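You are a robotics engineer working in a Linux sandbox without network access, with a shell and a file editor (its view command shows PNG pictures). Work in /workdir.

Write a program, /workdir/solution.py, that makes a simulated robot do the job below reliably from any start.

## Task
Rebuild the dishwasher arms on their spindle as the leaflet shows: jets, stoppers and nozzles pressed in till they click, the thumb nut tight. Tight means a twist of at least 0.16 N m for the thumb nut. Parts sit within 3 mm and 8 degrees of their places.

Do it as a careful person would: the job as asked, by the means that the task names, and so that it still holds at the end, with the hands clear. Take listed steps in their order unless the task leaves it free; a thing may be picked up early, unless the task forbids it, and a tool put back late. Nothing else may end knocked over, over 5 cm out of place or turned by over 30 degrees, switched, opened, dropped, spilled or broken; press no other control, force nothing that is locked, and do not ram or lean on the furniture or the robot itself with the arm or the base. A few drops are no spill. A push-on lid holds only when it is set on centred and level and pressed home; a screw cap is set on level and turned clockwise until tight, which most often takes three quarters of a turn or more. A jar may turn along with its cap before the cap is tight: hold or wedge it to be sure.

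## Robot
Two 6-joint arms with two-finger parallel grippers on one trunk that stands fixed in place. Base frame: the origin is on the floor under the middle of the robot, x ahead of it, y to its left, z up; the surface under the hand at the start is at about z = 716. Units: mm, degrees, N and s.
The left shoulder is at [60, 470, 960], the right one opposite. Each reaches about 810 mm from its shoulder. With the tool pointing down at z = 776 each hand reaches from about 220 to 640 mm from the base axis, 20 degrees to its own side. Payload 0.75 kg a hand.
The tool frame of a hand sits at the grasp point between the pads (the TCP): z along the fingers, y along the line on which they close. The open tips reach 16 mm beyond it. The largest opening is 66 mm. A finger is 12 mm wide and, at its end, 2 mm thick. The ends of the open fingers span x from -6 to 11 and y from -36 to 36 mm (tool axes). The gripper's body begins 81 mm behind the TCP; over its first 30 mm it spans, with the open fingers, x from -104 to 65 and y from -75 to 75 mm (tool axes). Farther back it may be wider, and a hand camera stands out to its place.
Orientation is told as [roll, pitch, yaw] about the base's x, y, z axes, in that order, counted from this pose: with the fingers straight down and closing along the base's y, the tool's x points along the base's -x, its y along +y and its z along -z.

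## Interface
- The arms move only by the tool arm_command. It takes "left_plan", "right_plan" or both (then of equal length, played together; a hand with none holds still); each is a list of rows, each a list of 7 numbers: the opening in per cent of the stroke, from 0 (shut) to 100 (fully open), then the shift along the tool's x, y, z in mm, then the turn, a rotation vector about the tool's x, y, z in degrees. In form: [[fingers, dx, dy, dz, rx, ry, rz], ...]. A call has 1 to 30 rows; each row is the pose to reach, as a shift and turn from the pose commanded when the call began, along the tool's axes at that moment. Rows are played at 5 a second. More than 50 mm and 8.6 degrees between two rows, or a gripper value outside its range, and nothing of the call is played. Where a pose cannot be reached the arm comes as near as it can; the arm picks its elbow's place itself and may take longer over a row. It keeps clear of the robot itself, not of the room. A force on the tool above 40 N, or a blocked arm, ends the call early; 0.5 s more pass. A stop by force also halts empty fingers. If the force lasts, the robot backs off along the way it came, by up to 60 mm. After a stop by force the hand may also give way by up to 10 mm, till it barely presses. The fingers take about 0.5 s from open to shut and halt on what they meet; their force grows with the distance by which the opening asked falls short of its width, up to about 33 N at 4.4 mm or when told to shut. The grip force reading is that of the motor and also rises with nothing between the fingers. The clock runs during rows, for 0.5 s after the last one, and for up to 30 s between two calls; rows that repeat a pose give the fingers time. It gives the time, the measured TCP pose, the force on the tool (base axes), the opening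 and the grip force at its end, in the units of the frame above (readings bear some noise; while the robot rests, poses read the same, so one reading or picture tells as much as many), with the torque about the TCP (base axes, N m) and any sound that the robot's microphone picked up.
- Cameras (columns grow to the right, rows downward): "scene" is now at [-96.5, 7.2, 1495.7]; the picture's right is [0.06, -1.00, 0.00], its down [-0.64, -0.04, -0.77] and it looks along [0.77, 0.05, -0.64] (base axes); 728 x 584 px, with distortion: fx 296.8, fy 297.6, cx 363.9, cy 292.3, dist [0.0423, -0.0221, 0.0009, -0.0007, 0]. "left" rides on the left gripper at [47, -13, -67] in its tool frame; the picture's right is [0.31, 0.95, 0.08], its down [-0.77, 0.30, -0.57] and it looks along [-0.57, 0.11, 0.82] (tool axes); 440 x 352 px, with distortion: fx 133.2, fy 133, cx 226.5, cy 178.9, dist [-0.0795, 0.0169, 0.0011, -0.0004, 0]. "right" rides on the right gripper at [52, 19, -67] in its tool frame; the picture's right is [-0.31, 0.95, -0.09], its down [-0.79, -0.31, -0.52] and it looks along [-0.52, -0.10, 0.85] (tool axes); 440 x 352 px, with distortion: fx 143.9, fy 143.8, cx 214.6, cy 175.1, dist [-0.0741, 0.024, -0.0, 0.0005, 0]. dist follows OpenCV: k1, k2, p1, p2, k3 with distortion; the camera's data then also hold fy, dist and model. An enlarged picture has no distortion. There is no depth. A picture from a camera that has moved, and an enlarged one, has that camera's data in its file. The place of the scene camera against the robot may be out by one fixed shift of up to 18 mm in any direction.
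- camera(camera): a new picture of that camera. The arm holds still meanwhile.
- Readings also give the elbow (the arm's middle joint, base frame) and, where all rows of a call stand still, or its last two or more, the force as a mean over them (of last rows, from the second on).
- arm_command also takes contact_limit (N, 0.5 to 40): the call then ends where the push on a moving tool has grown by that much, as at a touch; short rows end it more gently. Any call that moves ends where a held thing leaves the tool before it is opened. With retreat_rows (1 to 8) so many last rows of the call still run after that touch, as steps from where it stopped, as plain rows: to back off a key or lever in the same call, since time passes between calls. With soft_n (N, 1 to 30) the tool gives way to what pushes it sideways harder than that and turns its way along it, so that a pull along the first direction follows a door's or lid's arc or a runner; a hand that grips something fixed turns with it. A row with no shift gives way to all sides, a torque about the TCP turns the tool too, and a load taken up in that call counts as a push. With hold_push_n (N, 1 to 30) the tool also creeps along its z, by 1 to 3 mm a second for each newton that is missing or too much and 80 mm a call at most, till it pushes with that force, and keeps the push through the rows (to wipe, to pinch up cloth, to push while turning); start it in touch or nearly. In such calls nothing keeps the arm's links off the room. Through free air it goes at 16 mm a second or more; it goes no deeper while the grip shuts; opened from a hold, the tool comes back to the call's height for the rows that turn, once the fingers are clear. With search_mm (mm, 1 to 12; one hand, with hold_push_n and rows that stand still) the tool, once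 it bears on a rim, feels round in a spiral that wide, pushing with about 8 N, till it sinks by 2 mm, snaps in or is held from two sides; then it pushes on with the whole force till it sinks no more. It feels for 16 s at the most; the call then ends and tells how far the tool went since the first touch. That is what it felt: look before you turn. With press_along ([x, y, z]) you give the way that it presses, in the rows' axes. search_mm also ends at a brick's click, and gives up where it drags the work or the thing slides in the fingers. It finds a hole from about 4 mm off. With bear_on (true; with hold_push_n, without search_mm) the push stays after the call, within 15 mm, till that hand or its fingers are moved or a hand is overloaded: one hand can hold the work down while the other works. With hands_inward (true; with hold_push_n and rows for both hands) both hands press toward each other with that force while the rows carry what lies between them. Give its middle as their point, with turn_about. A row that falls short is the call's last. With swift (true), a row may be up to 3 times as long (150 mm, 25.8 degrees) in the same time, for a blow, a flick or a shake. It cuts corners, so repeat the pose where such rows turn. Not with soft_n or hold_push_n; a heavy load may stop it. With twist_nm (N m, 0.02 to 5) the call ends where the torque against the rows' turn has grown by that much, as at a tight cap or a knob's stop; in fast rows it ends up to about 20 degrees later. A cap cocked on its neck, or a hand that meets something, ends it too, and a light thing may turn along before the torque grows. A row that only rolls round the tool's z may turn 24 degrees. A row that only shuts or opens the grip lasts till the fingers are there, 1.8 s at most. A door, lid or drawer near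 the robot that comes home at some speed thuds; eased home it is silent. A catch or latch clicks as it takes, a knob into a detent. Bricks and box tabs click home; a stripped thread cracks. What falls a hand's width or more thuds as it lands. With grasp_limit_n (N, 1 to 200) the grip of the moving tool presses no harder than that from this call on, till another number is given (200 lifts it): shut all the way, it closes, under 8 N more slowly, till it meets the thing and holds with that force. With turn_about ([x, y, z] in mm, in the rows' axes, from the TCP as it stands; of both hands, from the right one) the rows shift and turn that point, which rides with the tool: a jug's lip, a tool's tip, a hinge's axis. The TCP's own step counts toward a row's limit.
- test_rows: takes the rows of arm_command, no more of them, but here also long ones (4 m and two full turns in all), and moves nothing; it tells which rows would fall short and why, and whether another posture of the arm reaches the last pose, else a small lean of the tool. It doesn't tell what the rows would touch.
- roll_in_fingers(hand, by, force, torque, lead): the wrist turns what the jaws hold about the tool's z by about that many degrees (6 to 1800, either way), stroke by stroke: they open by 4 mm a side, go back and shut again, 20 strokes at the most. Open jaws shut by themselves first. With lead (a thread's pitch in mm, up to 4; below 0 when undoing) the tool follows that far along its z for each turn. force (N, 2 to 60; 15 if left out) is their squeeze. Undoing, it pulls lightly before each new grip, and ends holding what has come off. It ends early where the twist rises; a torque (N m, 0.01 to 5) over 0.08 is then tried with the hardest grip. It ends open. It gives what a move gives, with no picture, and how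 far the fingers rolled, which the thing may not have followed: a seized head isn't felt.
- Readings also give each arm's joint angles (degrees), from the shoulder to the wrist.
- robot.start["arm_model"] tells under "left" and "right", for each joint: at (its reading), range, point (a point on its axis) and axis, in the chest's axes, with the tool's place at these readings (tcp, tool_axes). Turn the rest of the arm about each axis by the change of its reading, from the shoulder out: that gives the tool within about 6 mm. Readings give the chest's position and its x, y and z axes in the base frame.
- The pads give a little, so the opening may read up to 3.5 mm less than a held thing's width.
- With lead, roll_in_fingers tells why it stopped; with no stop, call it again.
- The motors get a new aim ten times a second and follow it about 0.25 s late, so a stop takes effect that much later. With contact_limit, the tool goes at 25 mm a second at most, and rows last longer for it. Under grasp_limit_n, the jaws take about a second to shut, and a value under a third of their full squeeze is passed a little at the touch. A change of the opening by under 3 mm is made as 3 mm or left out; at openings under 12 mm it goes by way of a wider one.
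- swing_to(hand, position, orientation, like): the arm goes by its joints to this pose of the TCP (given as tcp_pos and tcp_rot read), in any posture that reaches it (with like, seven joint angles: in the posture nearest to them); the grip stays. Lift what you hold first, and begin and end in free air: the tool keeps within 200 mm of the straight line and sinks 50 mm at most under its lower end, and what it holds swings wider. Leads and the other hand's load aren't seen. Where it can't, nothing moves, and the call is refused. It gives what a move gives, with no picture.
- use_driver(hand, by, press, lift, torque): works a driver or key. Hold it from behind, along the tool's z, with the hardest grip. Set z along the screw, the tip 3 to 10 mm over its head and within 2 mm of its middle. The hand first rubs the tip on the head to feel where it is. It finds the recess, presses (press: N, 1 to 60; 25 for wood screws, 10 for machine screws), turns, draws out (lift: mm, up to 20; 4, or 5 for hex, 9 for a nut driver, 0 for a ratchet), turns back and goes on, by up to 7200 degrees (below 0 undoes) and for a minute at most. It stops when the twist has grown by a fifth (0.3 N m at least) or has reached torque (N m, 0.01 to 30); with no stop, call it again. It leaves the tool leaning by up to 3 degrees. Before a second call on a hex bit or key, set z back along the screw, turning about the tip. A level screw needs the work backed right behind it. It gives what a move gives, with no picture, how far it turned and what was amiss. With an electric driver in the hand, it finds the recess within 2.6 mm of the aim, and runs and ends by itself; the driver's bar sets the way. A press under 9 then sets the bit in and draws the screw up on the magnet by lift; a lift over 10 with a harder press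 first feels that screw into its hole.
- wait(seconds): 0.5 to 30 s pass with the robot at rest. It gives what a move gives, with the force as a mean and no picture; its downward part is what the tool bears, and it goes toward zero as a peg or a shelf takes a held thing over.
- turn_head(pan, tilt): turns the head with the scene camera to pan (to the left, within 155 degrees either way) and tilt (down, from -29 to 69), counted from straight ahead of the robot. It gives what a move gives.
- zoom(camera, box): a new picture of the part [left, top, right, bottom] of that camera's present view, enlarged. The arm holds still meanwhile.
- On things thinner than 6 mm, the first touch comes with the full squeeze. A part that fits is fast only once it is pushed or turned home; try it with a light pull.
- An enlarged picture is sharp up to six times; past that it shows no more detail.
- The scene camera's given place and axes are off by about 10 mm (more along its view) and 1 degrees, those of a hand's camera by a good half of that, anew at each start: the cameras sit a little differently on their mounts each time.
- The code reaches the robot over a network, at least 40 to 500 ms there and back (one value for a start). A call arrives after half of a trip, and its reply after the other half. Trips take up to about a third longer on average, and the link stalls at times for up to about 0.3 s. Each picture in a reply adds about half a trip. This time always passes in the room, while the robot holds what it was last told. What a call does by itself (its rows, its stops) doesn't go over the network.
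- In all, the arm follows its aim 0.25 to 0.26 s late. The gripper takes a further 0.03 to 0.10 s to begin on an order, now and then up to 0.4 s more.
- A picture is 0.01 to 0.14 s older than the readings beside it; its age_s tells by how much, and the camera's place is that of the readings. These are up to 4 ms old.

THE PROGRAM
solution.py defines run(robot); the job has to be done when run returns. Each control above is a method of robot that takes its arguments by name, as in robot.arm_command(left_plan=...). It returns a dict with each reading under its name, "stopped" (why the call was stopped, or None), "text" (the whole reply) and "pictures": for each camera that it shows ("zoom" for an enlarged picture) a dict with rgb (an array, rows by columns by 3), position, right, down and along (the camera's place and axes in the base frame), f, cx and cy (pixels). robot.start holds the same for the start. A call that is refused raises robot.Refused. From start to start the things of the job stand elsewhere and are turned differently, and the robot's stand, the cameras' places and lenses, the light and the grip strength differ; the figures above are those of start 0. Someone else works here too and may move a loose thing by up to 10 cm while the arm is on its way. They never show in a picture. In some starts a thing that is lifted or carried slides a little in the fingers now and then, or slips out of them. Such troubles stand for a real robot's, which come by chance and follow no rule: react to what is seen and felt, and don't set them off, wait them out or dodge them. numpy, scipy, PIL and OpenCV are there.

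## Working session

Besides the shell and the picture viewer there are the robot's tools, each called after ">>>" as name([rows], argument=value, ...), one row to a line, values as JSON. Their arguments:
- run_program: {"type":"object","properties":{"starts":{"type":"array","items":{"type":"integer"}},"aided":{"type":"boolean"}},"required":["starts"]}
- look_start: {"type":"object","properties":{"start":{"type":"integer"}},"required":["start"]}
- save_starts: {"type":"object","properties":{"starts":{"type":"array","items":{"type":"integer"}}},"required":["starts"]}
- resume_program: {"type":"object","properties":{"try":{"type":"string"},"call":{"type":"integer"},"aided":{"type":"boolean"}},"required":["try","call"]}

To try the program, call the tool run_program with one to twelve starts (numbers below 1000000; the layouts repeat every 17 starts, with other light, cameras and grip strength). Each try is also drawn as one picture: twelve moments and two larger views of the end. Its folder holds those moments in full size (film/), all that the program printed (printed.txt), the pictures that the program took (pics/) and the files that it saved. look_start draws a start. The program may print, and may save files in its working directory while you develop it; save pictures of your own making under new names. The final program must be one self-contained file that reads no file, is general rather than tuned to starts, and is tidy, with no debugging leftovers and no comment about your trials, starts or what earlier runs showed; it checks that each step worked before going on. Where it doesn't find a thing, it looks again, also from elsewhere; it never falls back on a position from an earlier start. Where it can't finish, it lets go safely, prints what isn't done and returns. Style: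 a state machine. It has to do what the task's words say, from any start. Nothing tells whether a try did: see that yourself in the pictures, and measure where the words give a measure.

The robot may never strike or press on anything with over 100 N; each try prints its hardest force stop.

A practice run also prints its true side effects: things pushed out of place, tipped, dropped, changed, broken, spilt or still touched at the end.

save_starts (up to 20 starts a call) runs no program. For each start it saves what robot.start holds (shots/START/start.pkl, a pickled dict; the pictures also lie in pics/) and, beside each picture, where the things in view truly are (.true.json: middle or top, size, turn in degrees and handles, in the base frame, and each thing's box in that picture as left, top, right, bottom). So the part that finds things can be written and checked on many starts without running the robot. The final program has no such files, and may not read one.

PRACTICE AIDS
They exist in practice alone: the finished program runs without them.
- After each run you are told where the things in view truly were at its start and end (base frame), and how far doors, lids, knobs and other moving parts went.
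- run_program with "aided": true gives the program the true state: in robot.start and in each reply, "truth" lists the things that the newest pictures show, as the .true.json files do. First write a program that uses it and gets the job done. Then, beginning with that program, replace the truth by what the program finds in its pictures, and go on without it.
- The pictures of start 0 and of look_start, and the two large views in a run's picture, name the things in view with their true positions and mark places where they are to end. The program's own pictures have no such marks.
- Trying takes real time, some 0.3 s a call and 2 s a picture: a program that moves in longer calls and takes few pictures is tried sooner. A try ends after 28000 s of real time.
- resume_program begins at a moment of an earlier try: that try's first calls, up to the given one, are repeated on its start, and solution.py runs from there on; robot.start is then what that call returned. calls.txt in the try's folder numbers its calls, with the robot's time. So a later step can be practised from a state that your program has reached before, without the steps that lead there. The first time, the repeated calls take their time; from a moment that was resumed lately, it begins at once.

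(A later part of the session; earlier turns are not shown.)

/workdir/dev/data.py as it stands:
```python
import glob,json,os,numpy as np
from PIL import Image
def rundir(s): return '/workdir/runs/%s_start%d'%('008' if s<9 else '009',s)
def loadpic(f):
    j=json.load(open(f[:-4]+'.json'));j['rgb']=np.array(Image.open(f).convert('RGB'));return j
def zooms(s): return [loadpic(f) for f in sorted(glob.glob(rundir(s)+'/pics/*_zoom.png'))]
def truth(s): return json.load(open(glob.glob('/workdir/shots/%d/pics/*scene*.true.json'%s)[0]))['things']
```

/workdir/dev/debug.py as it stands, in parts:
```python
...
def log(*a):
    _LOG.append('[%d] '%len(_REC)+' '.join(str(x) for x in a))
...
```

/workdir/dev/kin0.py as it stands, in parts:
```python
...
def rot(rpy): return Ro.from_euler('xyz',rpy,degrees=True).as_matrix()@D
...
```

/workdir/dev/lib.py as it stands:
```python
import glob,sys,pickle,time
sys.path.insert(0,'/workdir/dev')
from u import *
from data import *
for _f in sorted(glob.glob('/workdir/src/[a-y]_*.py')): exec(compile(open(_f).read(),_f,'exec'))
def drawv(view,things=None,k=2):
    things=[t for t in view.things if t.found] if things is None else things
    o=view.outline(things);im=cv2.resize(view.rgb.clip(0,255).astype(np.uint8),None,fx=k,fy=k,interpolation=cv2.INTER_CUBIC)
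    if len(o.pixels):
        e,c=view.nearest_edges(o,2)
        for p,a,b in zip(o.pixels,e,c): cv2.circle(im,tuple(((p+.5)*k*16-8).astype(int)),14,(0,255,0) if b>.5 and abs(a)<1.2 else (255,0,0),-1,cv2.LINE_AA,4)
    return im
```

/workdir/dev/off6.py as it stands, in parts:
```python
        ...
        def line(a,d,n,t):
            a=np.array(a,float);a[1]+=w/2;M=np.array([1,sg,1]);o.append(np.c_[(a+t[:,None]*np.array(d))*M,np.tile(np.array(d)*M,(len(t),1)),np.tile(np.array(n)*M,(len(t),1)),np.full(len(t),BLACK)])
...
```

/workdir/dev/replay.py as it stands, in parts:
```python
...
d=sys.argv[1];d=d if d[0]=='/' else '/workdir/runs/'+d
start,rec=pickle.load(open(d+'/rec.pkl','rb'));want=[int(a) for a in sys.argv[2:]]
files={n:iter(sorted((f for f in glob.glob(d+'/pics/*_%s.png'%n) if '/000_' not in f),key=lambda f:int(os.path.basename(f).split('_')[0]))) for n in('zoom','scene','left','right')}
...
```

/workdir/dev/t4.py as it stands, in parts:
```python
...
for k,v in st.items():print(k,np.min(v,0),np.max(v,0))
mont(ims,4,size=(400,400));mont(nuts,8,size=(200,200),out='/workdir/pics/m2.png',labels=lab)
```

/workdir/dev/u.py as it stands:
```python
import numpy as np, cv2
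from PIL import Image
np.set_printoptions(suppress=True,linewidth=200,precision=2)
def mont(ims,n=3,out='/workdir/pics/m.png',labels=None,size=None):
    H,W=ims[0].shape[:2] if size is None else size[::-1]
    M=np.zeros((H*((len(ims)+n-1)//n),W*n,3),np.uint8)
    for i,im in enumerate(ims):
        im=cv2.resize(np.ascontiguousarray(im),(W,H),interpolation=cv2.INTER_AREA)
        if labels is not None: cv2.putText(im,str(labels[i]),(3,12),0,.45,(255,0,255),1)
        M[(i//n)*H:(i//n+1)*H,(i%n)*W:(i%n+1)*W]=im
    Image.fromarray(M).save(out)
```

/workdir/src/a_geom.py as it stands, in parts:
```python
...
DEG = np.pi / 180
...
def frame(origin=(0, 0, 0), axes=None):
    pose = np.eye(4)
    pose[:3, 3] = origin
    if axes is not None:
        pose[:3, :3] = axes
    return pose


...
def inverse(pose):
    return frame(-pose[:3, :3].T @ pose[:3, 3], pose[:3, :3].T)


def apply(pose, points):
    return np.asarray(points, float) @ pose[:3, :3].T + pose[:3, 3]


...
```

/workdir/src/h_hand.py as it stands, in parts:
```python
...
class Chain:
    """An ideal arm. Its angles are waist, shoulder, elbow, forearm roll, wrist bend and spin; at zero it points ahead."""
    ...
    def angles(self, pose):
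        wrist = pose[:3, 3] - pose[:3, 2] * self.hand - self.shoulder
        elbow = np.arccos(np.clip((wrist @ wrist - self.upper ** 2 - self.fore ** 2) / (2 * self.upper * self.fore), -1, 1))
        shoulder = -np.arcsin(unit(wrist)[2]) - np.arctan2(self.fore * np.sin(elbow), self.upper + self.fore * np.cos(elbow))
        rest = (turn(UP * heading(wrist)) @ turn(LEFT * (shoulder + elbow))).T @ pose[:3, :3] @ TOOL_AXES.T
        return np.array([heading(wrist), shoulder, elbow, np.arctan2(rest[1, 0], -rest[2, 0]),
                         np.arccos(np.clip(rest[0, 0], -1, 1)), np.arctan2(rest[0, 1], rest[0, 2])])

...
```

```bash
cd /workdir; grep -v "see *cam" runs/010_start0/log.txt | awk '/^\[10\]/ && /see/ {next} {print}' | cut -c1-210
```

```text
[1] arm_ l 11 [100.  -34.6 436.9   3.1   0.7  -0.5  -0. ]  -> [324.3, 466.3, 1041.6] F [13.4, -0.1, 2.2] w 66.0 t 2.8  {"left joints allow a turn about the tool's z of": [170.0, -170.0]}
[2] arm_ r 4 [100.  122.3 -73.1  -6.1  -0.3  -0.7   0. ]  -> [326.7, -467.9, 1045.7] F [11.8, 1.5, 4.3] w 66.0 t 4.2  {"right joints allow a turn about the tool's z of": [170.0, -170.0]}
[3] turn r   {'pan': -12, 'tilt': 52} -> [325.3, -468.3, 1045.1] F [13.7, 1.1, 4.4] w 66.0 t 5.4  
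[10] [('spindle', [512.7, -146.2, -0.0]), ('wash arm', [592.9, -118.0, 0.0]), ('rinse arm', [670.5, -139.5, 0.0]), ('tray', [431.6, 147.3, -0.0]), ('tray', [443.1, -425.9, 0.0]), ('thrust washer', [652.3, 103.7
[11] arm_ r 7 [ 90.9 -96.8  49.5 199.5   0.2  -0.1  -8.2]  -> [416.5, -421.1, 847.7] F [-12.6, -3.2, 2.1] w 60.0 t 16.0  {"right joints allow a turn about the tool's z of": [170.0, -170.0]}
[12]    see finger:1.00 finger:0.91 cam [-0.59  2.15  5.93  0.48 -0.32 -0.28]
[12]    see tray:1.00 jet:0.96 jet:0.85 jet:0.99 nozzle:1.00 nozzle:0.94 nozzle:1.00 cam [  5.42 -19.86   6.81   3.43   1.12  -4.42]
[13] arm_ r 8 [ 53.    2.1  24.4  46.9  -4.4 -18.  -42.3]  -> [418.9, -396.0, 806.1] F [3.7, -1.0, 5.6] w 34.9 t 18.5  {"right joints allow a turn about the tool's z of": [240.0, -100.0]}
[14]    see finger:0.98 finger:1.00 cam [-0.01  0.02 -0.03  0.02 -0.02 -0.01]
[14]    see wash:1.00 tray:1.00 thumb:0.70 jet:1.00 jet:0.98 jet:1.00 nozzle:0.95 nozzle:0.96 nozzle:0.87 cam [ 0.38 -2.3   0.62  0.11  0.43 -0.06]
[15] arm_ r 11 [68.2  3.  -1.2 13.3 12.1 17.1 68.6]  -> [416.9, -396.6, 788.8] F [-10.3, -3.4, 3.9] w 45.0 t 21.5  {"right joints allow a turn about the tool's z of": [140.0, -210.0]}
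[16]    see finger:0.86 finger:1.00 cam [-0.03  0.01 -0.01 -0.   -0.03  0.01]
[16]    see tray:1.00 jet:0.98 jet:0.93 jet:1.00 nozzle:1.00 nozzle:0.99 nozzle:0.94 cam [-0.04  0.51  0.35 -0.15 -0.06  0.05]
[16] right [-2.62 -0.14 -0.18  4.41  1.1  -0.79  0.   -0.03  0.01  0.01 -0.01  0.    0.37 -0.26 -0.35 -0.41 -0.18 -0.12] [ 0.26  2.13 -5.91 -0.46 -0.44  0.26] [  4.73 -39.81   4.73  -0.05   0.06   2.55]
[17] arm_ l 11 [  90.9 -114.8 -297.   203.2   -1.1   -0.3   38.8]  -> [438.0, 173.2, 846.7] F [-14.7, 11.0, 2.4] w 60.0 t 24.5  {"left joints allow a turn about the tool's z of": [170.0, -170.0]}
[18]    see finger:1.00 finger:1.00 cam [ 4.97  0.48 -6.23  0.34 -0.46 -0.05]
[18]    see wash:1.00 tray:1.00 spacer:1.00 thumb:0.58 jet:1.00 jet:1.00 jet:1.00 stoppe:1.00 stoppe:1.00 nozzle:1.00 cam [ 6.49 -7.82 -0.52 -2.86 -0.03  1.14]
[19] arm_ l 7 [ 53.   12.6  -5.8  44.8  -7.9 -18.4 -31.7]  -> [423.1, 178.8, 788.2] F [13.0, -12.5, -7.3] w 34.9 t 26.8  {"left joints allow a turn about the tool's z of": [230.0, -110.0]}
[20]    see finger:0.95 finger:1.00 cam [-0.05  0.01  0.07 -0.06  0.01 -0.03]
[20]    see tray:1.00 thrust:1.00 jet:1.00 jet:0.99 stoppe:0.92 stoppe:1.00 nozzle:0.88 cam [-0.26  1.15  0.11  0.38  0.29 -0.05]
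[21] arm_ l 11 [68.2 -6.9 -3.3 -2.2 12.5 15.6 69.2]  -> [428.0, 170.6, 806.1] F [-14.6, 10.3, 2.7] w 45.0 t 29.8  {"left joints allow a turn about the tool's z of": [140.0, -210.0]}
[22]    see finger:1.00 finger:0.86 cam [-0.01  0.02 -0.01 -0.02 -0.    0.01]
[22]    see spindl:0.71 wash:1.00 tray:1.00 jet:0.90 jet:1.00 jet:1.00 stoppe:1.00 stoppe:0.96 nozzle:1.00 cam [ 1.23  0.71  0.11 -0.09  0.04 -0.07]
[22] left [ 0.06  0.86 -1.45 -2.75 -1.4   0.06  0.   -0.    0.03 -0.    0.03  0.    0.08 -0.28 -0.15 -0.16 -0.45 -0.08] [-3.76  3.3   6.29 -0.53 -0.14  0.08] [  5.64 -30.32   5.93   0.03   0.07   2.42]
[23] arm_ l 11 [  68.2  331.6  -34.6 -233.     1.5    3.8  -76.2]  -> [309.6, 479.5, 1032.3] F [2.3, -0.2, -9.8] w 45.0 t 33.1  {"left joints allow a turn about the tool's z of": [170.0, -170.0]}
[24] arm_ r 7 [ 100.    59.    81.5 -179.6    0.3   -1.3  -50.2]  -> [383.6, -293.9, 949.8] F [0.2, -1.4, -9.9] w 66.0 t 35.1  {"right joints allow a turn about the tool's z of": [170.0, -170.0]}
[24] angles [ 33.72 -52.43 111.52 122.72  68.98 162.23]
[25] arm_ r 20 [100.  -52.8 118.3  -1.1 -32.5  79.5 119.2]  -> [367.9, -163.4, 957.4] F [3.8, 0.7, 5.5] w 66.0 t 39.7  {"right joints allow a turn about the tool's z of": [70.0, -270.0]}
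[26] arm_ r 14 [100.   32.1  12.2  77.6  26.6  36.4  95.2]  -> [360.8, -80.8, 928.5] F [7.3, 2.6, -2.7] w 66.0 t 43.1  {"right joints allow a turn about the tool's z of": [10.0, -330.0]}
[27] arm_ r 2 [100.   -6.2  -3.   -1.8   0.   -0.7  -0.6]  -> [358.7, -81.8, 926.4] F [10.2, 7.9, -8.2] w 66.0 t 44.1  {"right joints allow a turn about the tool's z of": [10.0, -330.0]}
[28] angles [  33.72  -52.45  111.52  122.71   68.95 -108.31]
[29] arm_ r 20 [ 100.    -3.8   -3.5   -0.5    0.7    0.1 -159.8]  -> [357.2, -81.9, 931.0] F [3.2, 2.7, -6.5] w 66.0 t 48.8  {"right joints allow a turn about the tool's z of": [170.0, -170.0]}
[30] arm_ r 15 [ 100.     3.3    3.    -0.3   -0.7    0.1 -112.4]  -> [357.4, -82.4, 935.6] F [6.4, 5.9, -8.5] w 66.0 t 52.4  {"right joints allow a turn about the tool's z of": [280.0, -60.0]}
[31] arm_ r 2 [100.   -0.7  -1.2   0.5   0.2  -0.1   0.2]  -> [357.4, -82.4, 935.6] F [-5.8, -2.3, -3.0] w 66.0 t 53.4  {"right joints allow a turn about the tool's z of": [280.0, -60.0]}
[32] angles [ 33.72 -52.45 111.52 122.71  68.95  72.05]
[33] arm_ r 23 [ 100.    -0.7   -1.2    0.5    0.1    0.5 -179.3]  -> [359.3, -83.2, 934.6] F [-2.8, -0.8, -8.0] w 66.0 t 58.7  {"right joints allow a turn about the tool's z of": [100.0, -240.0]}
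[34] arm_ r 2 [100.   -0.   -0.9   1.1   0.3  -0.    0.2]  -> [359.5, -83.1, 934.8] F [-4.2, -3.5, -5.9] w 66.0 t 59.7  {"right joints allow a turn about the tool's z of": [100.0, -240.0]}
[36] arm_ r 24 [ 100.    40.2   15.6 -206.4   77.1  -98.7 -125. ]  -> [385.0, -289.3, 964.0] F [15.4, 6.9, 2.5] w 66.0 t 65.4  {"right joints allow a turn about the tool's z of": [170.0, -170.0]}
[37] arm_ r 15 [  51.5   18.5 -150.8  152.5    0.5    1.5   22.5]  -> [452.2, -431.0, 828.2] F [-12.8, -1.3, 4.3] w 34.0 t 69.0  {"right joints allow a turn about the tool's z of": [170.0, -170.0]}
[38]    see finger:1.00 finger:1.00 cam [ 0.01 -0.01  0.01 -0.    0.    0.  ]
[38]    see wash:0.62 tray:1.00 jet:0.93 jet:1.00 jet:0.86 nozzle:0.94 cam [-0.61  1.1   0.07  0.1  -0.14  0.07]
[38] z 70 err [-1.39  3.16  7.9   0.57 -0.85  0.61] after look [-0.93  4.04  7.94  0.65 -1.02  0.35]
[39] arm_ r 3 [51.5  1.  -1.1 43.1  0.2  1.1  0. ]  -> [453.8, -434.1, 787.0] F [-13.7, 0.2, 4.2] w 34.0 t 70.4  {"right joints allow a turn about the tool's z of": [170.0, -170.0]}
[40]    see finger:1.00 finger:0.83 cam [-0.  0.  0. -0. -0. -0.]
[40]    see tray:1.00 jet:0.90 jet:1.00 jet:0.87 nozzle:0.94 cam [ 0.47 -0.37  0.45 -0.02 -0.1  -0.03]
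[40] z 35 err [ 0.54  0.5   1.94  0.15  0.08 -0.08] after look [ 0.94 -0.13  1.89  0.06  0.01 -0.08]
[41] arm_ r 2 [51.5  1.2  1.7 17.  -0.1  0.  -0.2]  -> [455.3, -434.3, 770.2] F [-7.5, -1.0, 5.5] w 34.0 t 71.7  {"right joints allow a turn about the tool's z of": [170.0, -170.0]}
[42]    see finger:1.00 finger:0.81 cam [ 0.  0.  0. -0.  0.  0.]
[42]    see tray:1.00 jet:0.90 jet:1.00 jet:0.91 nozzle:0.93 cam [ 0.    0.12 -0.6  -0.03  0.03  0.03]
[42] z 20 err [ 2.7  -0.6   0.82 -0.08 -0.24 -0.1 ] after look [ 2.29 -0.7  -0.18 -0.1  -0.23 -0.2 ]
[43] arm_ r 1 [51.5  2.2  1.  -0.2 -0.1  0.2 -0.2]  -> [455.5, -433.7, 770.0] F [-4.9, -1.1, 3.8] w 34.0 t 72.6  {"right joints allow a turn about the tool's z of": [170.0, -170.0]}
[44]    see finger:1.00 finger:0.84 cam [ 0. -0.  0.  0.  0.  0.]
[44]    see tray:1.00 jet:0.97 jet:1.00 jet:0.93 nozzle:0.95 cam [ 0.12 -0.38 -0.27 -0.04 -0.03  0.07]
[44] z 20 err [ 2.56  0.19  0.01  0.1  -0.3  -0.25] after look [ 2.63  0.01 -0.4   0.07 -0.31 -0.11]
[45] arm_ r 1 [51.5  2.6  0.3 -0.5  0.   0.3 -0.1]  -> [454.2, -434.1, 769.0] F [6.7, 0.9, 2.5] w 34.0 t 73.6  {"right joints allow a turn about the tool's z of": [170.0, -170.0]}
[46]    see finger:1.00 finger:0.79 cam [ 0.  0.  0. -0.  0. -0.]
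[46]    see tray:1.00 jet:0.91 jet:1.00 jet:0.90 nozzle:0.93 cam [ 0.33  0.05  0.02  0.05 -0.05 -0.03]
[46] z 20 err [ 1.15 -0.49 -1.2   0.03 -0.15  0.09] after look [ 1.09 -0.47 -1.32  0.02 -0.19 -0.07]
[47] arm_ r 1 [51.5  1.1  1.1  6.7 -0.1  0.2 -0.1]  -> [453.8, -434.0, 764.4] F [4.1, -0.8, 4.9] w 34.0 t 74.6  {"right joints allow a turn about the tool's z of": [170.0, -170.0]}
[48]    see finger:0.94 finger:0.80 cam [ 0. -0.  0.  0.  0.  0.]
[48]    see tray:1.00 jet:1.00 jet:0.95 nozzle:0.92 cam [ 0.08 -0.    0.08 -0.   -0.01  0.05]
[48] z 12 err [ 1.08 -0.55  2.2  -0.04 -0.6   0.01] after look [ 1.1  -0.79  1.99 -0.02 -0.54 -0.01]
[49] arm_ r 1 [51.5  1.2  1.4  8.  -0.1  0.5 -0.1]  -> [449.1, -434.4, 755.2] F [-6.0, -1.8, 5.4] w 34.0 t 75.6  {"right joints allow a turn about the tool's z of": [170.0, -170.0]}
[50]    see finger:0.91 finger:1.00 cam [ 0.  0.  0. -0. -0. -0.]
[50]    see tray:1.00 jet:1.00 jet:0.94 nozzle:0.88 cam [ 0.02  0.12  0.1  -0.03  0.04  0.01]
[50] z 6 err [-3.48 -0.77 -0.8  -0.15  0.78 -0.06] after look [-3.48 -0.89 -1.09 -0.15  0.8  -0.06]
[51] arm_ r 1 [51.5 -3.6  0.7  2.9 -0.1 -0.8 -0.1]  -> [451.8, -432.9, 751.9] F [-9.1, -1.7, 5.9] w 34.0 t 76.7  {"right joints allow a turn about the tool's z of": [170.0, -170.0]}
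[52]    see finger:0.96 finger:1.00 cam [ 0.  0.  0. -0.  0.  0.]
[52]    see tray:1.00 jet:1.00 jet:0.87 nozzle:0.89 cam [ 0.03 -0.07 -0.19 -0.04  0.01  0.01]
[52] z 2 err [-0.81  0.58 -0.03 -0.03  0.13  0.29] after look [-1.07  0.49 -0.56 -0.1   0.13  0.28]
[53] arm_ r 1 [51.5 -0.9 -0.5  1.5 -0.1 -0.1  0.3]  -> [451.3, -432.6, 750.0] F [-13.3, 0.3, 5.7] w 34.0 t 77.7  {"right joints allow a turn about the tool's z of": [170.0, -170.0]}
[54]    see finger:0.93 finger:1.00 cam [ 0.  0.  0. -0.  0.  0.]
[54]    see tray:1.00 jet:1.00 jet:0.86 nozzle:0.86 cam [-0.23 -0.14 -0.03 -0.01  0.01  0.  ]
[54] z 0 err [-1.37  0.76 -0.1  -0.09  0.25  0.22] after look [-1.69  0.6  -0.46 -0.1   0.33  0.15]
[55] arm_ r 1 [51.5 -1.6 -0.8 -0.4 -0.1 -0.3  0.2]  -> [454.4, -432.2, 750.0] F [-5.8, -0.1, 4.2] w 34.0 t 78.7  {"right joints allow a turn about the tool's z of": [170.0, -170.0]}
[56]    see finger:0.93 finger:1.00 cam [ 0. -0.  0. -0.  0.  0.]
[56]    see tray:1.00 jet:1.00 jet:0.87 nozzle:0.89 cam [-0.09  0.35 -0.19  0.03  0.02 -0.06]
[56] z 0 err [ 1.6   0.88 -0.12  0.28 -0.39 -0.28] after look [ 1.59  0.92 -0.24  0.32 -0.4  -0.48]
[57] arm_ r 2 [0. 0. 0. 0. 0. 0. 0.]  -> [455.4, -432.3, 750.2] F [0.1, 0.8, 3.2] w 16.5 t 80.2  {'left_mean force': [2.29, 0.68, -8.37], 'right_mean force': [-7.22, 0.03, 4.24], "right joints allow a turn abou
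[58]    see finger:1.00 finger:1.00 cam [ 0.  0.  0. -0.  0. -0.]
[58]    see tray:1.00 thumb:0.73 jet:0.99 jet:1.00 jet:0.87 nozzle:0.90 cam [ 0.37  0.11  0.41 -0.17  0.17 -0.12]
[58] held [ 4.81  0.01 27.46] [-0.01  0.01 -1.  ]
[59] arm_ r 6 [  0.   -1.1  -3.6 -50.    0.4   0.    0.4]  -> [448.5, -434.0, 785.8] F [-1.6, 0.2, -9.4] w 16.5 t 82.2  {"right joints allow a turn about the tool's z of": [170.0, -170.0]}
[60]    see finger:0.94 finger:1.00 cam [ 0.  0. -0. -0. -0.  0.]
[60]    see tray:1.00 thumb:0.44 jet:0.97 jet:1.00 jet:0.91 nozzle:0.93 cam [ 1.69 -0.74 -0.41 -0.16 -0.41  0.71]
[60] held [ 4.74 -0.12 27.18] [-0.    0.01 -1.  ]
[61] arm_ r 19 [  0.   45.9 279.2 -29.1   0.5  -3.3 -39.3]  -> [369.0, -167.9, 812.2] F [-10.0, -11.6, 1.9] w 16.5 t 86.8  {"right joints allow a turn about the tool's z of": [170.0, -170.0]}
[62]    see finger:0.90 finger:1.00 cam [-0.05  0.01  0.02  0.   -0.   -0.  ]
[62]    see spindl:0.99 wash:0.92 jet:0.78 cam [-2.62 -1.67 -0.16 -0.25  0.28 -0.53]
[62] z 60 err [ 5.56 -4.07 10.04 -0.29 -1.74 -1.04] after look [ 2.77 -6.41 10.02 -0.58 -1.49 -1.81] [ 4.92 -0.13 26.94]
[63] arm_ r 4 [ 0.  -1.6 11.1 44.7 -1.8  0.5 -2.1]  -> [365.0, -161.7, 766.2] F [-8.1, -10.8, 5.4] w 16.5 t 88.4  {"right joints allow a turn about the tool's z of": [170.0, -170.0]}
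[64]    see finger:0.91 finger:1.00 cam [ 0.  0.  0. -0. -0. -0.]
[64]    see spindl:0.94 jet:0.82 cam [ 0.02 -0.13  0.9   0.1  -0.08  0.08]
[64] z 25 err [-0.94 -0.94 -0.83 -0.37 -0.01  0.41] after look [-0.96 -0.8  -0.32 -0.28 -0.08  0.37] [ 4.93 -0.22 26.72]
[66] arm_ r 1 [ 0.  -1.1  1.  14.8 -0.4 -0.2  0.3]  -> [364.6, -160.2, 751.1] F [-9.2, -9.8, 6.3] w 16.5 t 89.5  {"right joints allow a turn about the tool's z of": [170.0, -170.0]}
[67]    see finger:0.91 finger:1.00 cam [ 0.  0.  0. -0. -0. -0.]
[67]    see spindl:0.92 jet:0.69 cam [-0.27 -0.11 -0.29 -0.04  0.08  0.06]
[67] z 10 err [-0.97  0.31  0.4   0.07 -0.12  0.31] after look [-0.78  0.42 -0.12 -0.   -0.08  0.32] [ 4.83 -0.37 26.6 ]
[68] arm_ r 1 [ 0.  -0.1 -0.5  4.9 -0.1  0.   0.3]  -> [365.0, -158.9, 746.0] F [-10.4, -9.4, 5.7] w 16.3 t 90.7  {"right joints allow a turn about the tool's z of": [170.0, -170.0]}
[69]    see finger:0.92 finger:1.00 cam [ 0.  0.  0. -0.  0.  0.]
[69]    see spindl:0.83 jet:0.75 cam [-0.08  0.   -0.07 -0.01  0.01  0.04]
[69] z 5 err [-0.74  1.52  0.12  0.22  0.32  0.02] after look [-0.45  1.07 -0.14  0.17  0.25  0.05] [ 4.64 -0.65 26.47]
[70] arm_ r 1 [ 0.   0.5 -0.8  2.9  0.3 -0.1  0. ]  -> [365.9, -158.5, 744.9] F [-5.1, -4.2, 5.7] w 16.3 t 91.7  {"right joints allow a turn about the tool's z of": [170.0, -170.0]}
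[71]    see finger:0.90 finger:1.00 cam [ 0.  0.  0. -0.  0. -0.]
[71]    see spindl:0.75 jet:0.82 cam [-0.04  0.01 -0.04 -0.02  0.01  0.02]
[71] z 2 err [0.43 1.83 2.05 0.43 0.11 0.13] after look [0.73 1.61 1.79 0.38 0.06 0.08] [ 4.59 -1.02 26.34]
[72] arm_ r 1 [ 0.   1.7 -0.3  2.7  0.3  0.2  0.1]  -> [366.7, -158.9, 743.9] F [-2.4, -2.3, 8.1] w 16.3 t 92.7  {"right joints allow a turn about the tool's z of": [170.0, -170.0]}
[73]    see finger:0.89 finger:1.00 cam [ 0.  0.  0. -0.  0. -0.]
[73]    see spindl:0.80 jet:0.77 cam [ 0.02 -0.01 -0.06  0.01  0.03 -0.03]
[73] z 1 err [ 1.5   1.19  2.08  0.42 -0.04  0.24] after look [ 1.58  1.11  2.28  0.38 -0.05  0.15] [ 4.59 -1.22 26.26]
[74] arm_ r 1 [0.  1.9 0.7 3.2 0.2 0.3 0.1]  -> [367.0, -159.0, 744.0] F [-2.9, -3.8, 11.2] w 16.3 t 93.7  {"right joints allow a turn about the tool's z of": [170.0, -170.0]}
[75]    see finger:0.97 finger:1.00 cam [ 0.  0.  0. -0.  0. -0.]
[75]    see spindl:0.90 jet:0.77 cam [-0.    0.   -0.   -0.01 -0.    0.01]
[75] z 0 err [ 1.89  0.85  3.11  0.13 -0.29 -0.4 ] after look [ 2.04  0.74  2.93  0.1  -0.35 -0.4 ] [ 4.61 -1.38 26.22]
[77] arm_ r 1 [ 0.   2.   1.3  3.9 -0.2  0.3 -0.4]  -> [367.4, -158.6, 744.2] F [2.9, 3.1, 17.2] w 16.5 t 94.8  {"right joints allow a turn about the tool's z of": [170.0, -170.0]}
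[78]    see finger:0.97 finger:1.00 cam [-0.  0.  0. -0. -0. -0.]
[78]    see spindl:0.89 jet:0.77 cam [ 0.03 -0.   -0.03 -0.02  0.02 -0.02]
[78] z -1 err [ 2.38  1.09  4.32  0.14 -0.44 -0.1 ] after look [ 2.35  0.85  4.04  0.15 -0.48 -0.17] [ 4.66 -1.48 26.21]
[79] arm_ r 1 [ 0.   2.3  1.6  5.  -0.3  0.4 -0.2]  -> [367.6, -158.3, 744.2] F [-4.0, -5.3, 23.5] w 16.3 t 95.8  {"right joints allow a turn about the tool's z of": [170.0, -170.0]}
[80]    see finger:0.97 finger:1.00 cam [ 0.  0.  0. -0.  0. -0.]
[80]    see spindl:0.81 jet:0.77 cam [-0.08  0.02 -0.02 -0.04 -0.    0.06]
[80] z -2 err [ 2.64  1.21  5.28  0.21 -0.49  0.07] after look [ 2.52  1.29  5.09  0.19 -0.53  0.16] [ 4.69 -1.45 26.19]
[81] arm_ r 1 [ 0.   2.9  1.6  7.  -0.3  0.5  0.1]  -> [368.1, -157.4, 743.0] F [0.2, -3.4, 28.8] w 16.5 t 96.8  {"right joints allow a turn about the tool's z of": [170.0, -170.0]}
[82]    see finger:0.97 finger:1.00 cam [-0.  0.  0. -0. -0. -0.]
[82]    see spindl:0.83 jet:0.70 cam [-0.02  0.01  0.09  0.01 -0.03  0.02]
[82] z -4 err [ 3.06  2.09  6.08  0.46 -0.64  0.2 ] after look [ 3.35  1.84  5.93  0.48 -0.76  0.21] [ 4.79 -1.65 25.99]
[83] arm_ r 1 [ 0.   3.7  1.4  1.8 -0.2  0.9  0.2]  -> [367.9, -157.9, 742.3] F [-4.1, -6.9, 25.6] w 16.3 t 98.2  {"right joints allow a turn about the tool's z of": [170.0, -170.0]}
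[84] arm_ r 2 [51.5  0.   0.   0.   0.   0.   0. ]  -> [363.6, -161.3, 732.0] F [1.6, -2.3, 17.0] w 33.9 t 99.4  {'left_mean force': [2.41, 0.58, -8.14], 'right_mean force': [1.04, -2.87, 18.47], "right joints 
[85]    see finger:0.85 finger:1.00 cam [-0. -0. -0.  0. -0.  0.]
[85]    see spindl:0.85 jet:0.60 cam [-2.66 -2.85 -1.35 -0.02 -0.28  0.03]
[86] arm_ r 6 [ 51.5  -0.   -4.4 -59.8   0.4   0.2   0.4]  -> [355.3, -170.1, 765.7] F [6.9, 7.3, -9.6] w 34.4 t 101.3  {"right joints allow a turn about the tool's z of": [170.0, -170.0]}
[87]    see finger:0.98 finger:1.00 cam [-0.  0. -0. -0.  0. -0.]
[87]    see spindl:0.95 jet:0.91 cam [ 0.17  0.33 -0.31 -0.08 -0.01  0.06]
[87] [ 380.22 -199.81   -0.  ]
```

```bash
cd /workdir/dev; cat > t6.py <<'E'
from lib import *
d='/workdir/runs/010_start0';st,rec=pickle.load(open(d+'/rec.pkl','rb'));ims=[]
for i,(n,k,r) in enumerate(rec):
    if 'pose' not in k:continue
    p=loadpic(d+'/pics/%03d_zoom.png'%(i+1));T=k['pose'];ax=1 if abs(T[0,3])>abs(T[1,3]) else 0
    a,z=np.meshgrid(np.arange(-130,130,.5),np.arange(-230,40,.5));P=np.zeros(a.shape+(3,));P[...,ax]=a;P[...,2]=z
    q=apply(inverse(T),P);im=cv2.remap(p['rgb'],(q[...,:2]/q[...,2:]*p['f']+[p['cx'],p['cy']]).astype(np.float32),None,1);im=((im/255)**.6*255).astype(np.uint8)
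    for v in range(-120,130,20):cv2.line(im,((v+130)*2,0),((v+130)*2,540),(255,255,0) if v else (255,0,0),1);cv2.putText(im,str(v),((v+130)*2+1,530),0,.35,(0,0,255))
    for v in range(-220,40,20):cv2.line(im,(0,(v+230)*2),(520,(v+230)*2),(255,255,0) if v else (255,0,0),1);cv2.putText(im,str(v),(0,(v+230)*2-2),0,.35,(0,0,255))
    print('axis','xy'[ax],T[:3,3]);ims.append(im)
mont(ims,3)
f=lambda i:np.array(Image.open(d+'/pics/%03d_zoom.png'%i).convert('RGB'))
mont([f(56),f(64),f(87),f(65)[190:330,280:456]],4,out='/workdir/pics/m2.png')
print(rec[56][2]['text'][-700:])
E
python3 t6.py
```

```text
Traceback (most recent call last):
  File "/workdir/dev/t6.py", line 5, in <module>
    p=loadpic(d+'/pics/%03d_zoom.png'%(i+1));T=k['pose'];ax=1 if abs(T[0,3])>abs(T[1,3]) else 0
  File "/workdir/dev/data.py", line 5, in loadpic
    j=json.load(open(f[:-4]+'.json'));j['rgb']=np.array(Image.open(f).convert('RGB'));return j
                ~~~~^^^^^^^^^^^^^^^^
FileNotFoundError: [Errno 2] No such file or directory: '/workdir/runs/010_start0/pics/028_zoom.json'
```

View /workdir/pics/m.png

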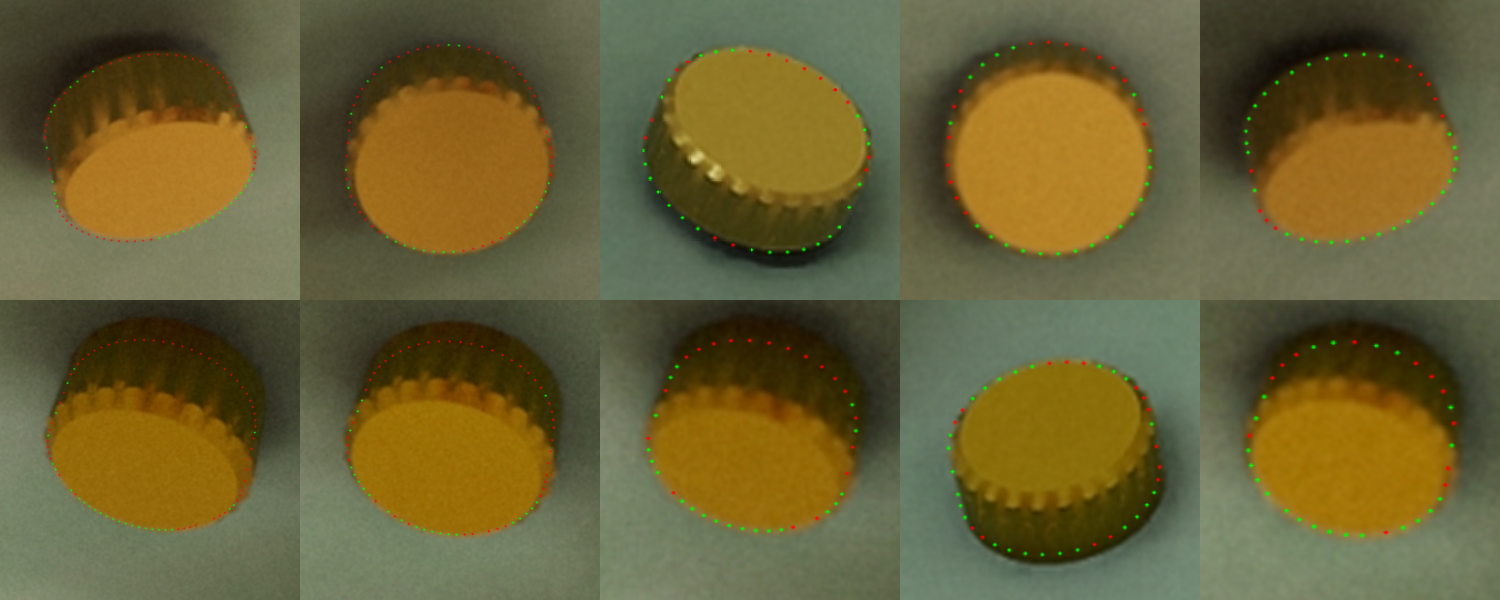

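View /workdir/pics/m2.png

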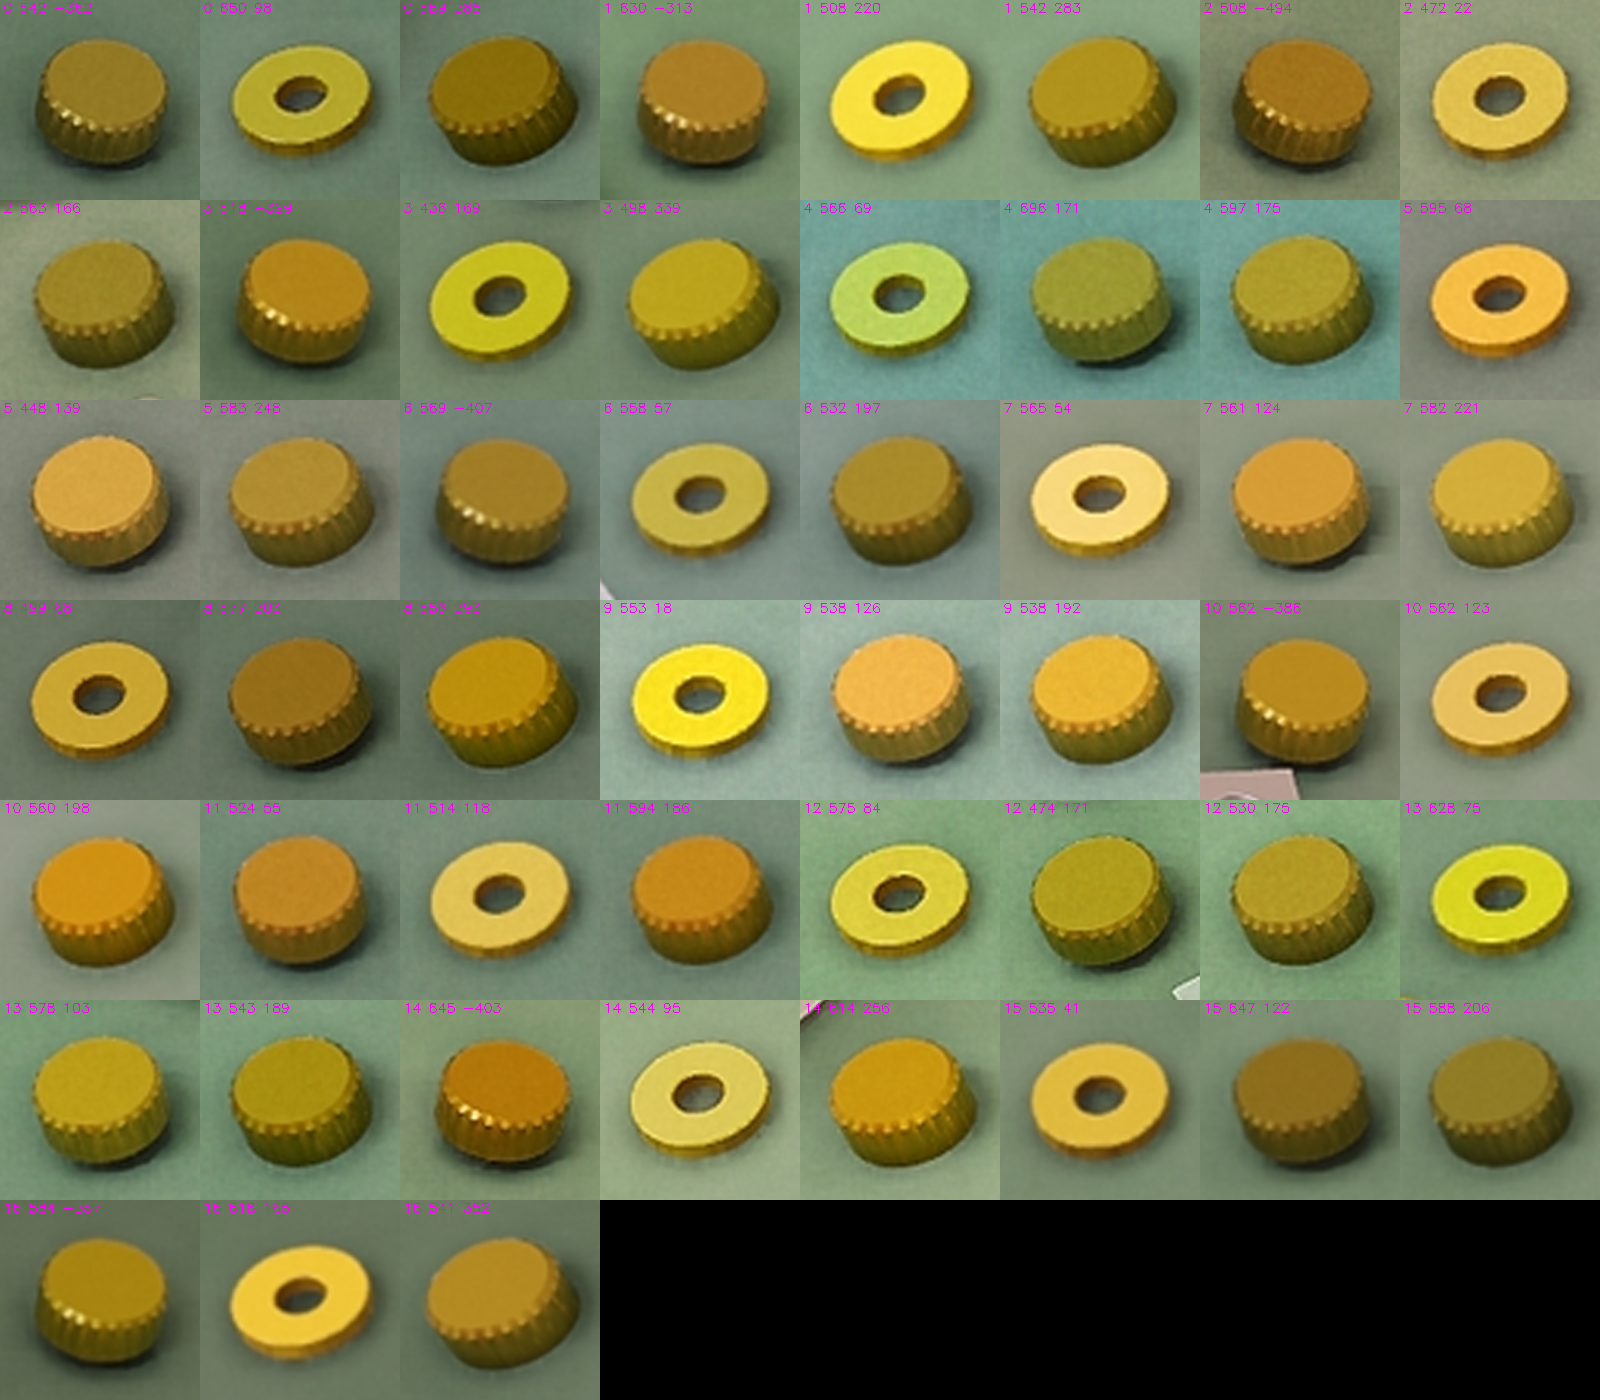

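```bash
cd /workdir/dev; ls ../runs/010_start0/pics/*.png | xargs -n1 basename | tr '\n' ' ' | sed 's/.png//g'; head -8 ../runs/010_start0/calls.txt | cut -c1-150; cat >> lib.py <<'E'
def recpics(d):
    st,rec=pickle.load(open(d+'/rec.pkl','rb'));fs=iter(sorted(glob.glob(d+'/pics/*_zoom.png'),key=lambda f:int(os.path.basename(f).split('_')[0])))
    return st,rec,{i+1:next(fs,None) for i,(n,k,r) in enumerate(rec) if n=='zoom'}
E
sed -i "s#st,rec=pickle.load(open(d+'/rec.pkl','rb'))#st,rec,F=recpics(d)#; s#d+'/pics/%03d_zoom.png'%(i+1)#F[i+1]#; s#d+'/pics/%03d_zoom.png'%i#F[i]#" t6.py; python3 t6.py
```

```text
000_left 000_right 000_scene 005_scene 006_zoom 007_zoom 008_zoom 009_zoom 010_zoom 011_zoom 014_zoom 016_zoom 019_zoom 021_zoom 024_zoom 026_zoom 034_zoom 039_zoom 043_zoom 047_zoom 050_zoom 052_zoom 054_zoom 056_zoom 058_zoom 061_zoom 063_zoom 065_zoom 067_zoom 069_zoom 072_zoom 074_zoom 077_zoom 078_zoom 080_zoom 082_zoom 084_zoom 086_zoom 089_zoom 090_zoom 092_zoom 094_zoom 096_zoom 100_zoom 102_zoom 1 2.8 s arm_command
2 4.2 s arm_command
3 5.4 s turn_head
4 5.5 s camera
5 5.6 s zoom
6 5.8 s zoom
7 5.9 s zoom
8 6.1 s zoom
axis y [-733.95    8.28  -11.13]
axis x [ -4.59 726.42   4.13]
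axis x [  -3.3  -728.51   -3.08]
t_torque: [-0.05, -0.34, -0.05]
left_gripper_width: 45.0
left_gripper_force: 0.1
left_joint angles: [-0.5, -18.1, 0.0, 114.2, -2.1, 87.4, -0.6]
left_elbow: [23.1, 470.1, 1264.0]
right_tcp_pos: [455.4, -432.3, 750.2]
right_tcp_rot: [-2.7, -1.1, 9.0]
right_wrist_force: [0.1, 0.8, 3.2]
right_mean force: [-7.22, 0.03, 4.24]
right_ft_torque: [-0.16, 0.4, 0.0]
right_gripper_width: 16.5
right_gripper_force: 33.1
right_joint angles: [6.8, 31.4, 0.0, 110.3, -4.4, 37.3, 1.2]
right_elbow: [265.9, -446.0, 1185.0]
right joints allow a turn about the tool's z of: [170.0, -170.0]
chest position: [0.0, -0.0, 959.9]
chest axes: [[1.0, 0.0, 0.0], [0.0, 1.0, 0.0], [0.0, 0.0, 1.0]]
head pan, tilt: [-12.0, 52.0]
```

View /workdir/pics/m.png

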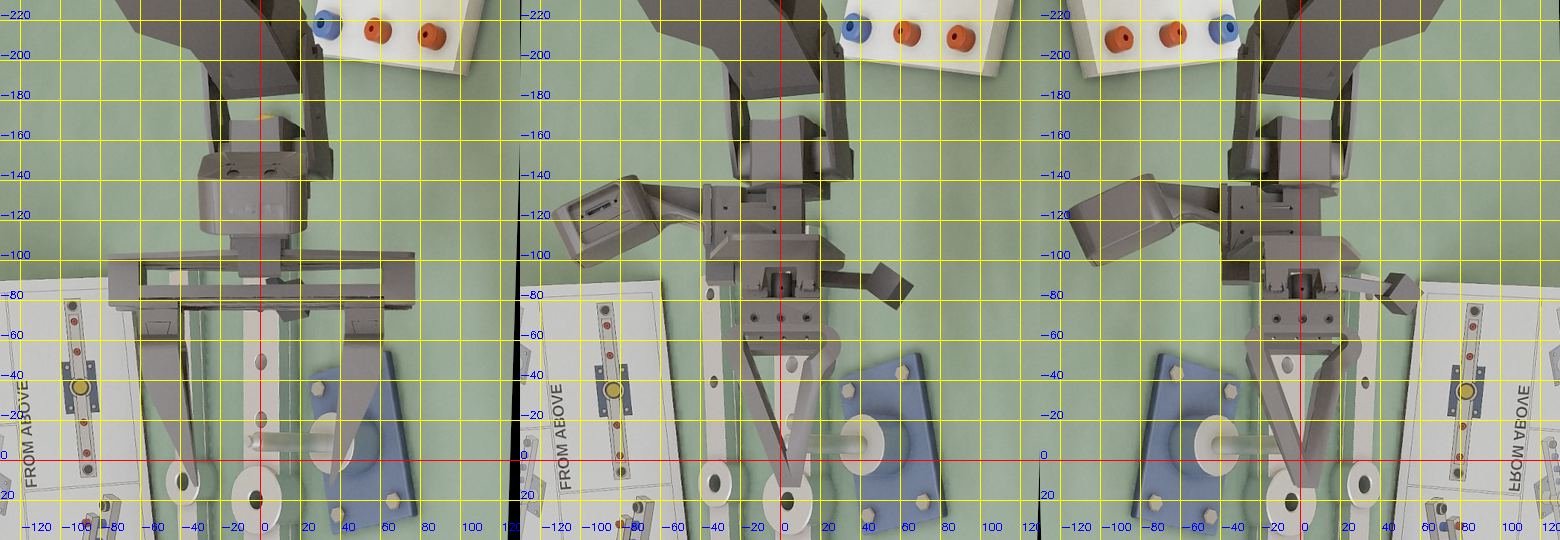

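View /workdir/pics/m2.png

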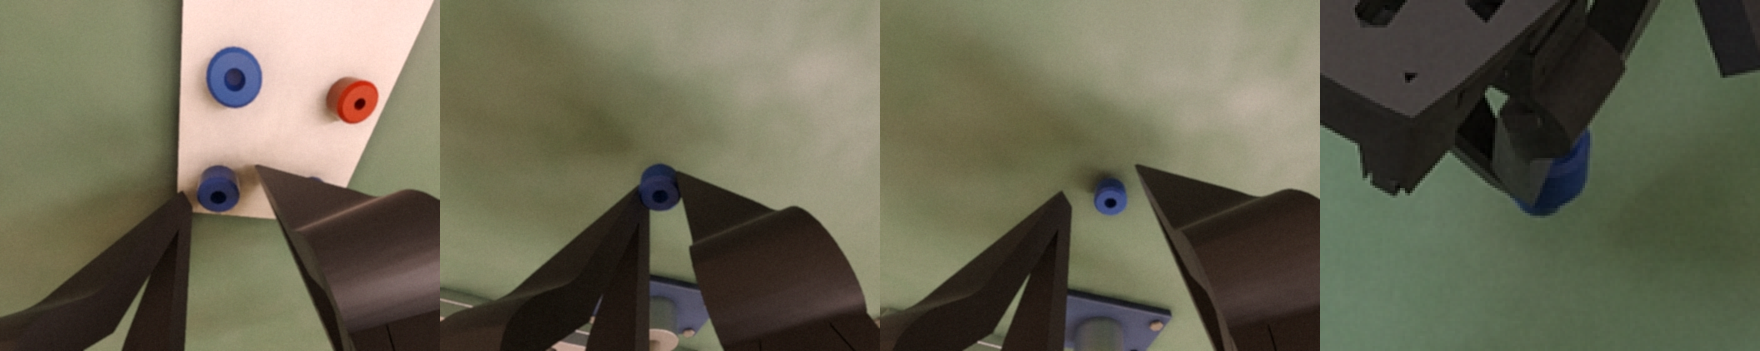

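```bash
cd /workdir/dev; cat >> u.py <<'E'
def plot(series,size=(800,230),title=''):
    W,H=size;im=np.full((H,W,3),255,np.uint8);lo=min(np.min(s) for s in series);hi=max(np.max(s) for s in series)
    for s,c in zip(series,[(0,0,255),(255,0,0),(0,160,0),(0,0,0)]):
        P=np.c_[np.linspace(5,W-5,len(s)),H-8-(np.array(s)-lo)/(hi-lo+1e-9)*(H-16)].astype(np.int32);cv2.polylines(im,[P],False,c,1,cv2.LINE_AA)
        for p in P:cv2.circle(im,tuple(map(int,p)),2,c,-1)
    cv2.putText(im,'%s %.2f..%.2f'%(title,lo,hi),(3,12),0,.45,(0,0,0));return im
E
cat > t7.py <<'E'
from lib import *
import kin0
L=pickle.load(open('/workdir/runs/007_start0/log.pkl','rb'));st,log=L[:2]
from collections import Counter;print(Counter(l['tag'] for l in log))
ch=Chain(st['arm_model']['right'],st['chest position']);log=[l for l in log if l['h']=='right'][2:]
qc=np.array([ch.angles(frame(l['p'],l['R'])) for l in log])/DEG
q=np.array([ch.angles(frame(l['r']['right_tcp_pos'],kin0.rot(l['r']['right_tcp_rot']))) for l in log])/DEG
mont([plot([qc[:130,j],q[:130,j]],title=str(j)) for j in range(6)],2)
E
python3 t7.py
```

```text
Counter({'up': 32, 'desc': 24, 'fine01': 16, 'fine0-1': 16, 'fine11': 16, 'fine1-1': 16, 'fine21': 16, 'fine2-1': 16, 'fine31': 16, 'fine3-1': 16, 'fine41': 16, 'fine4-1': 16, 'rep0_10': 4, 'rep0_2': 4, 'rep3_10': 4, 'rep3_2': 4, 'swing': 2, 'big': 1, 'pre01': 1, 'pre0-1': 1, 'pre11': 1, 'pre1-1': 1, 'pre21': 1, 'pre2-1': 1, 'pre31': 1, 'pre3-1': 1, 'pre41': 1, 'pre4-1': 1})
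```

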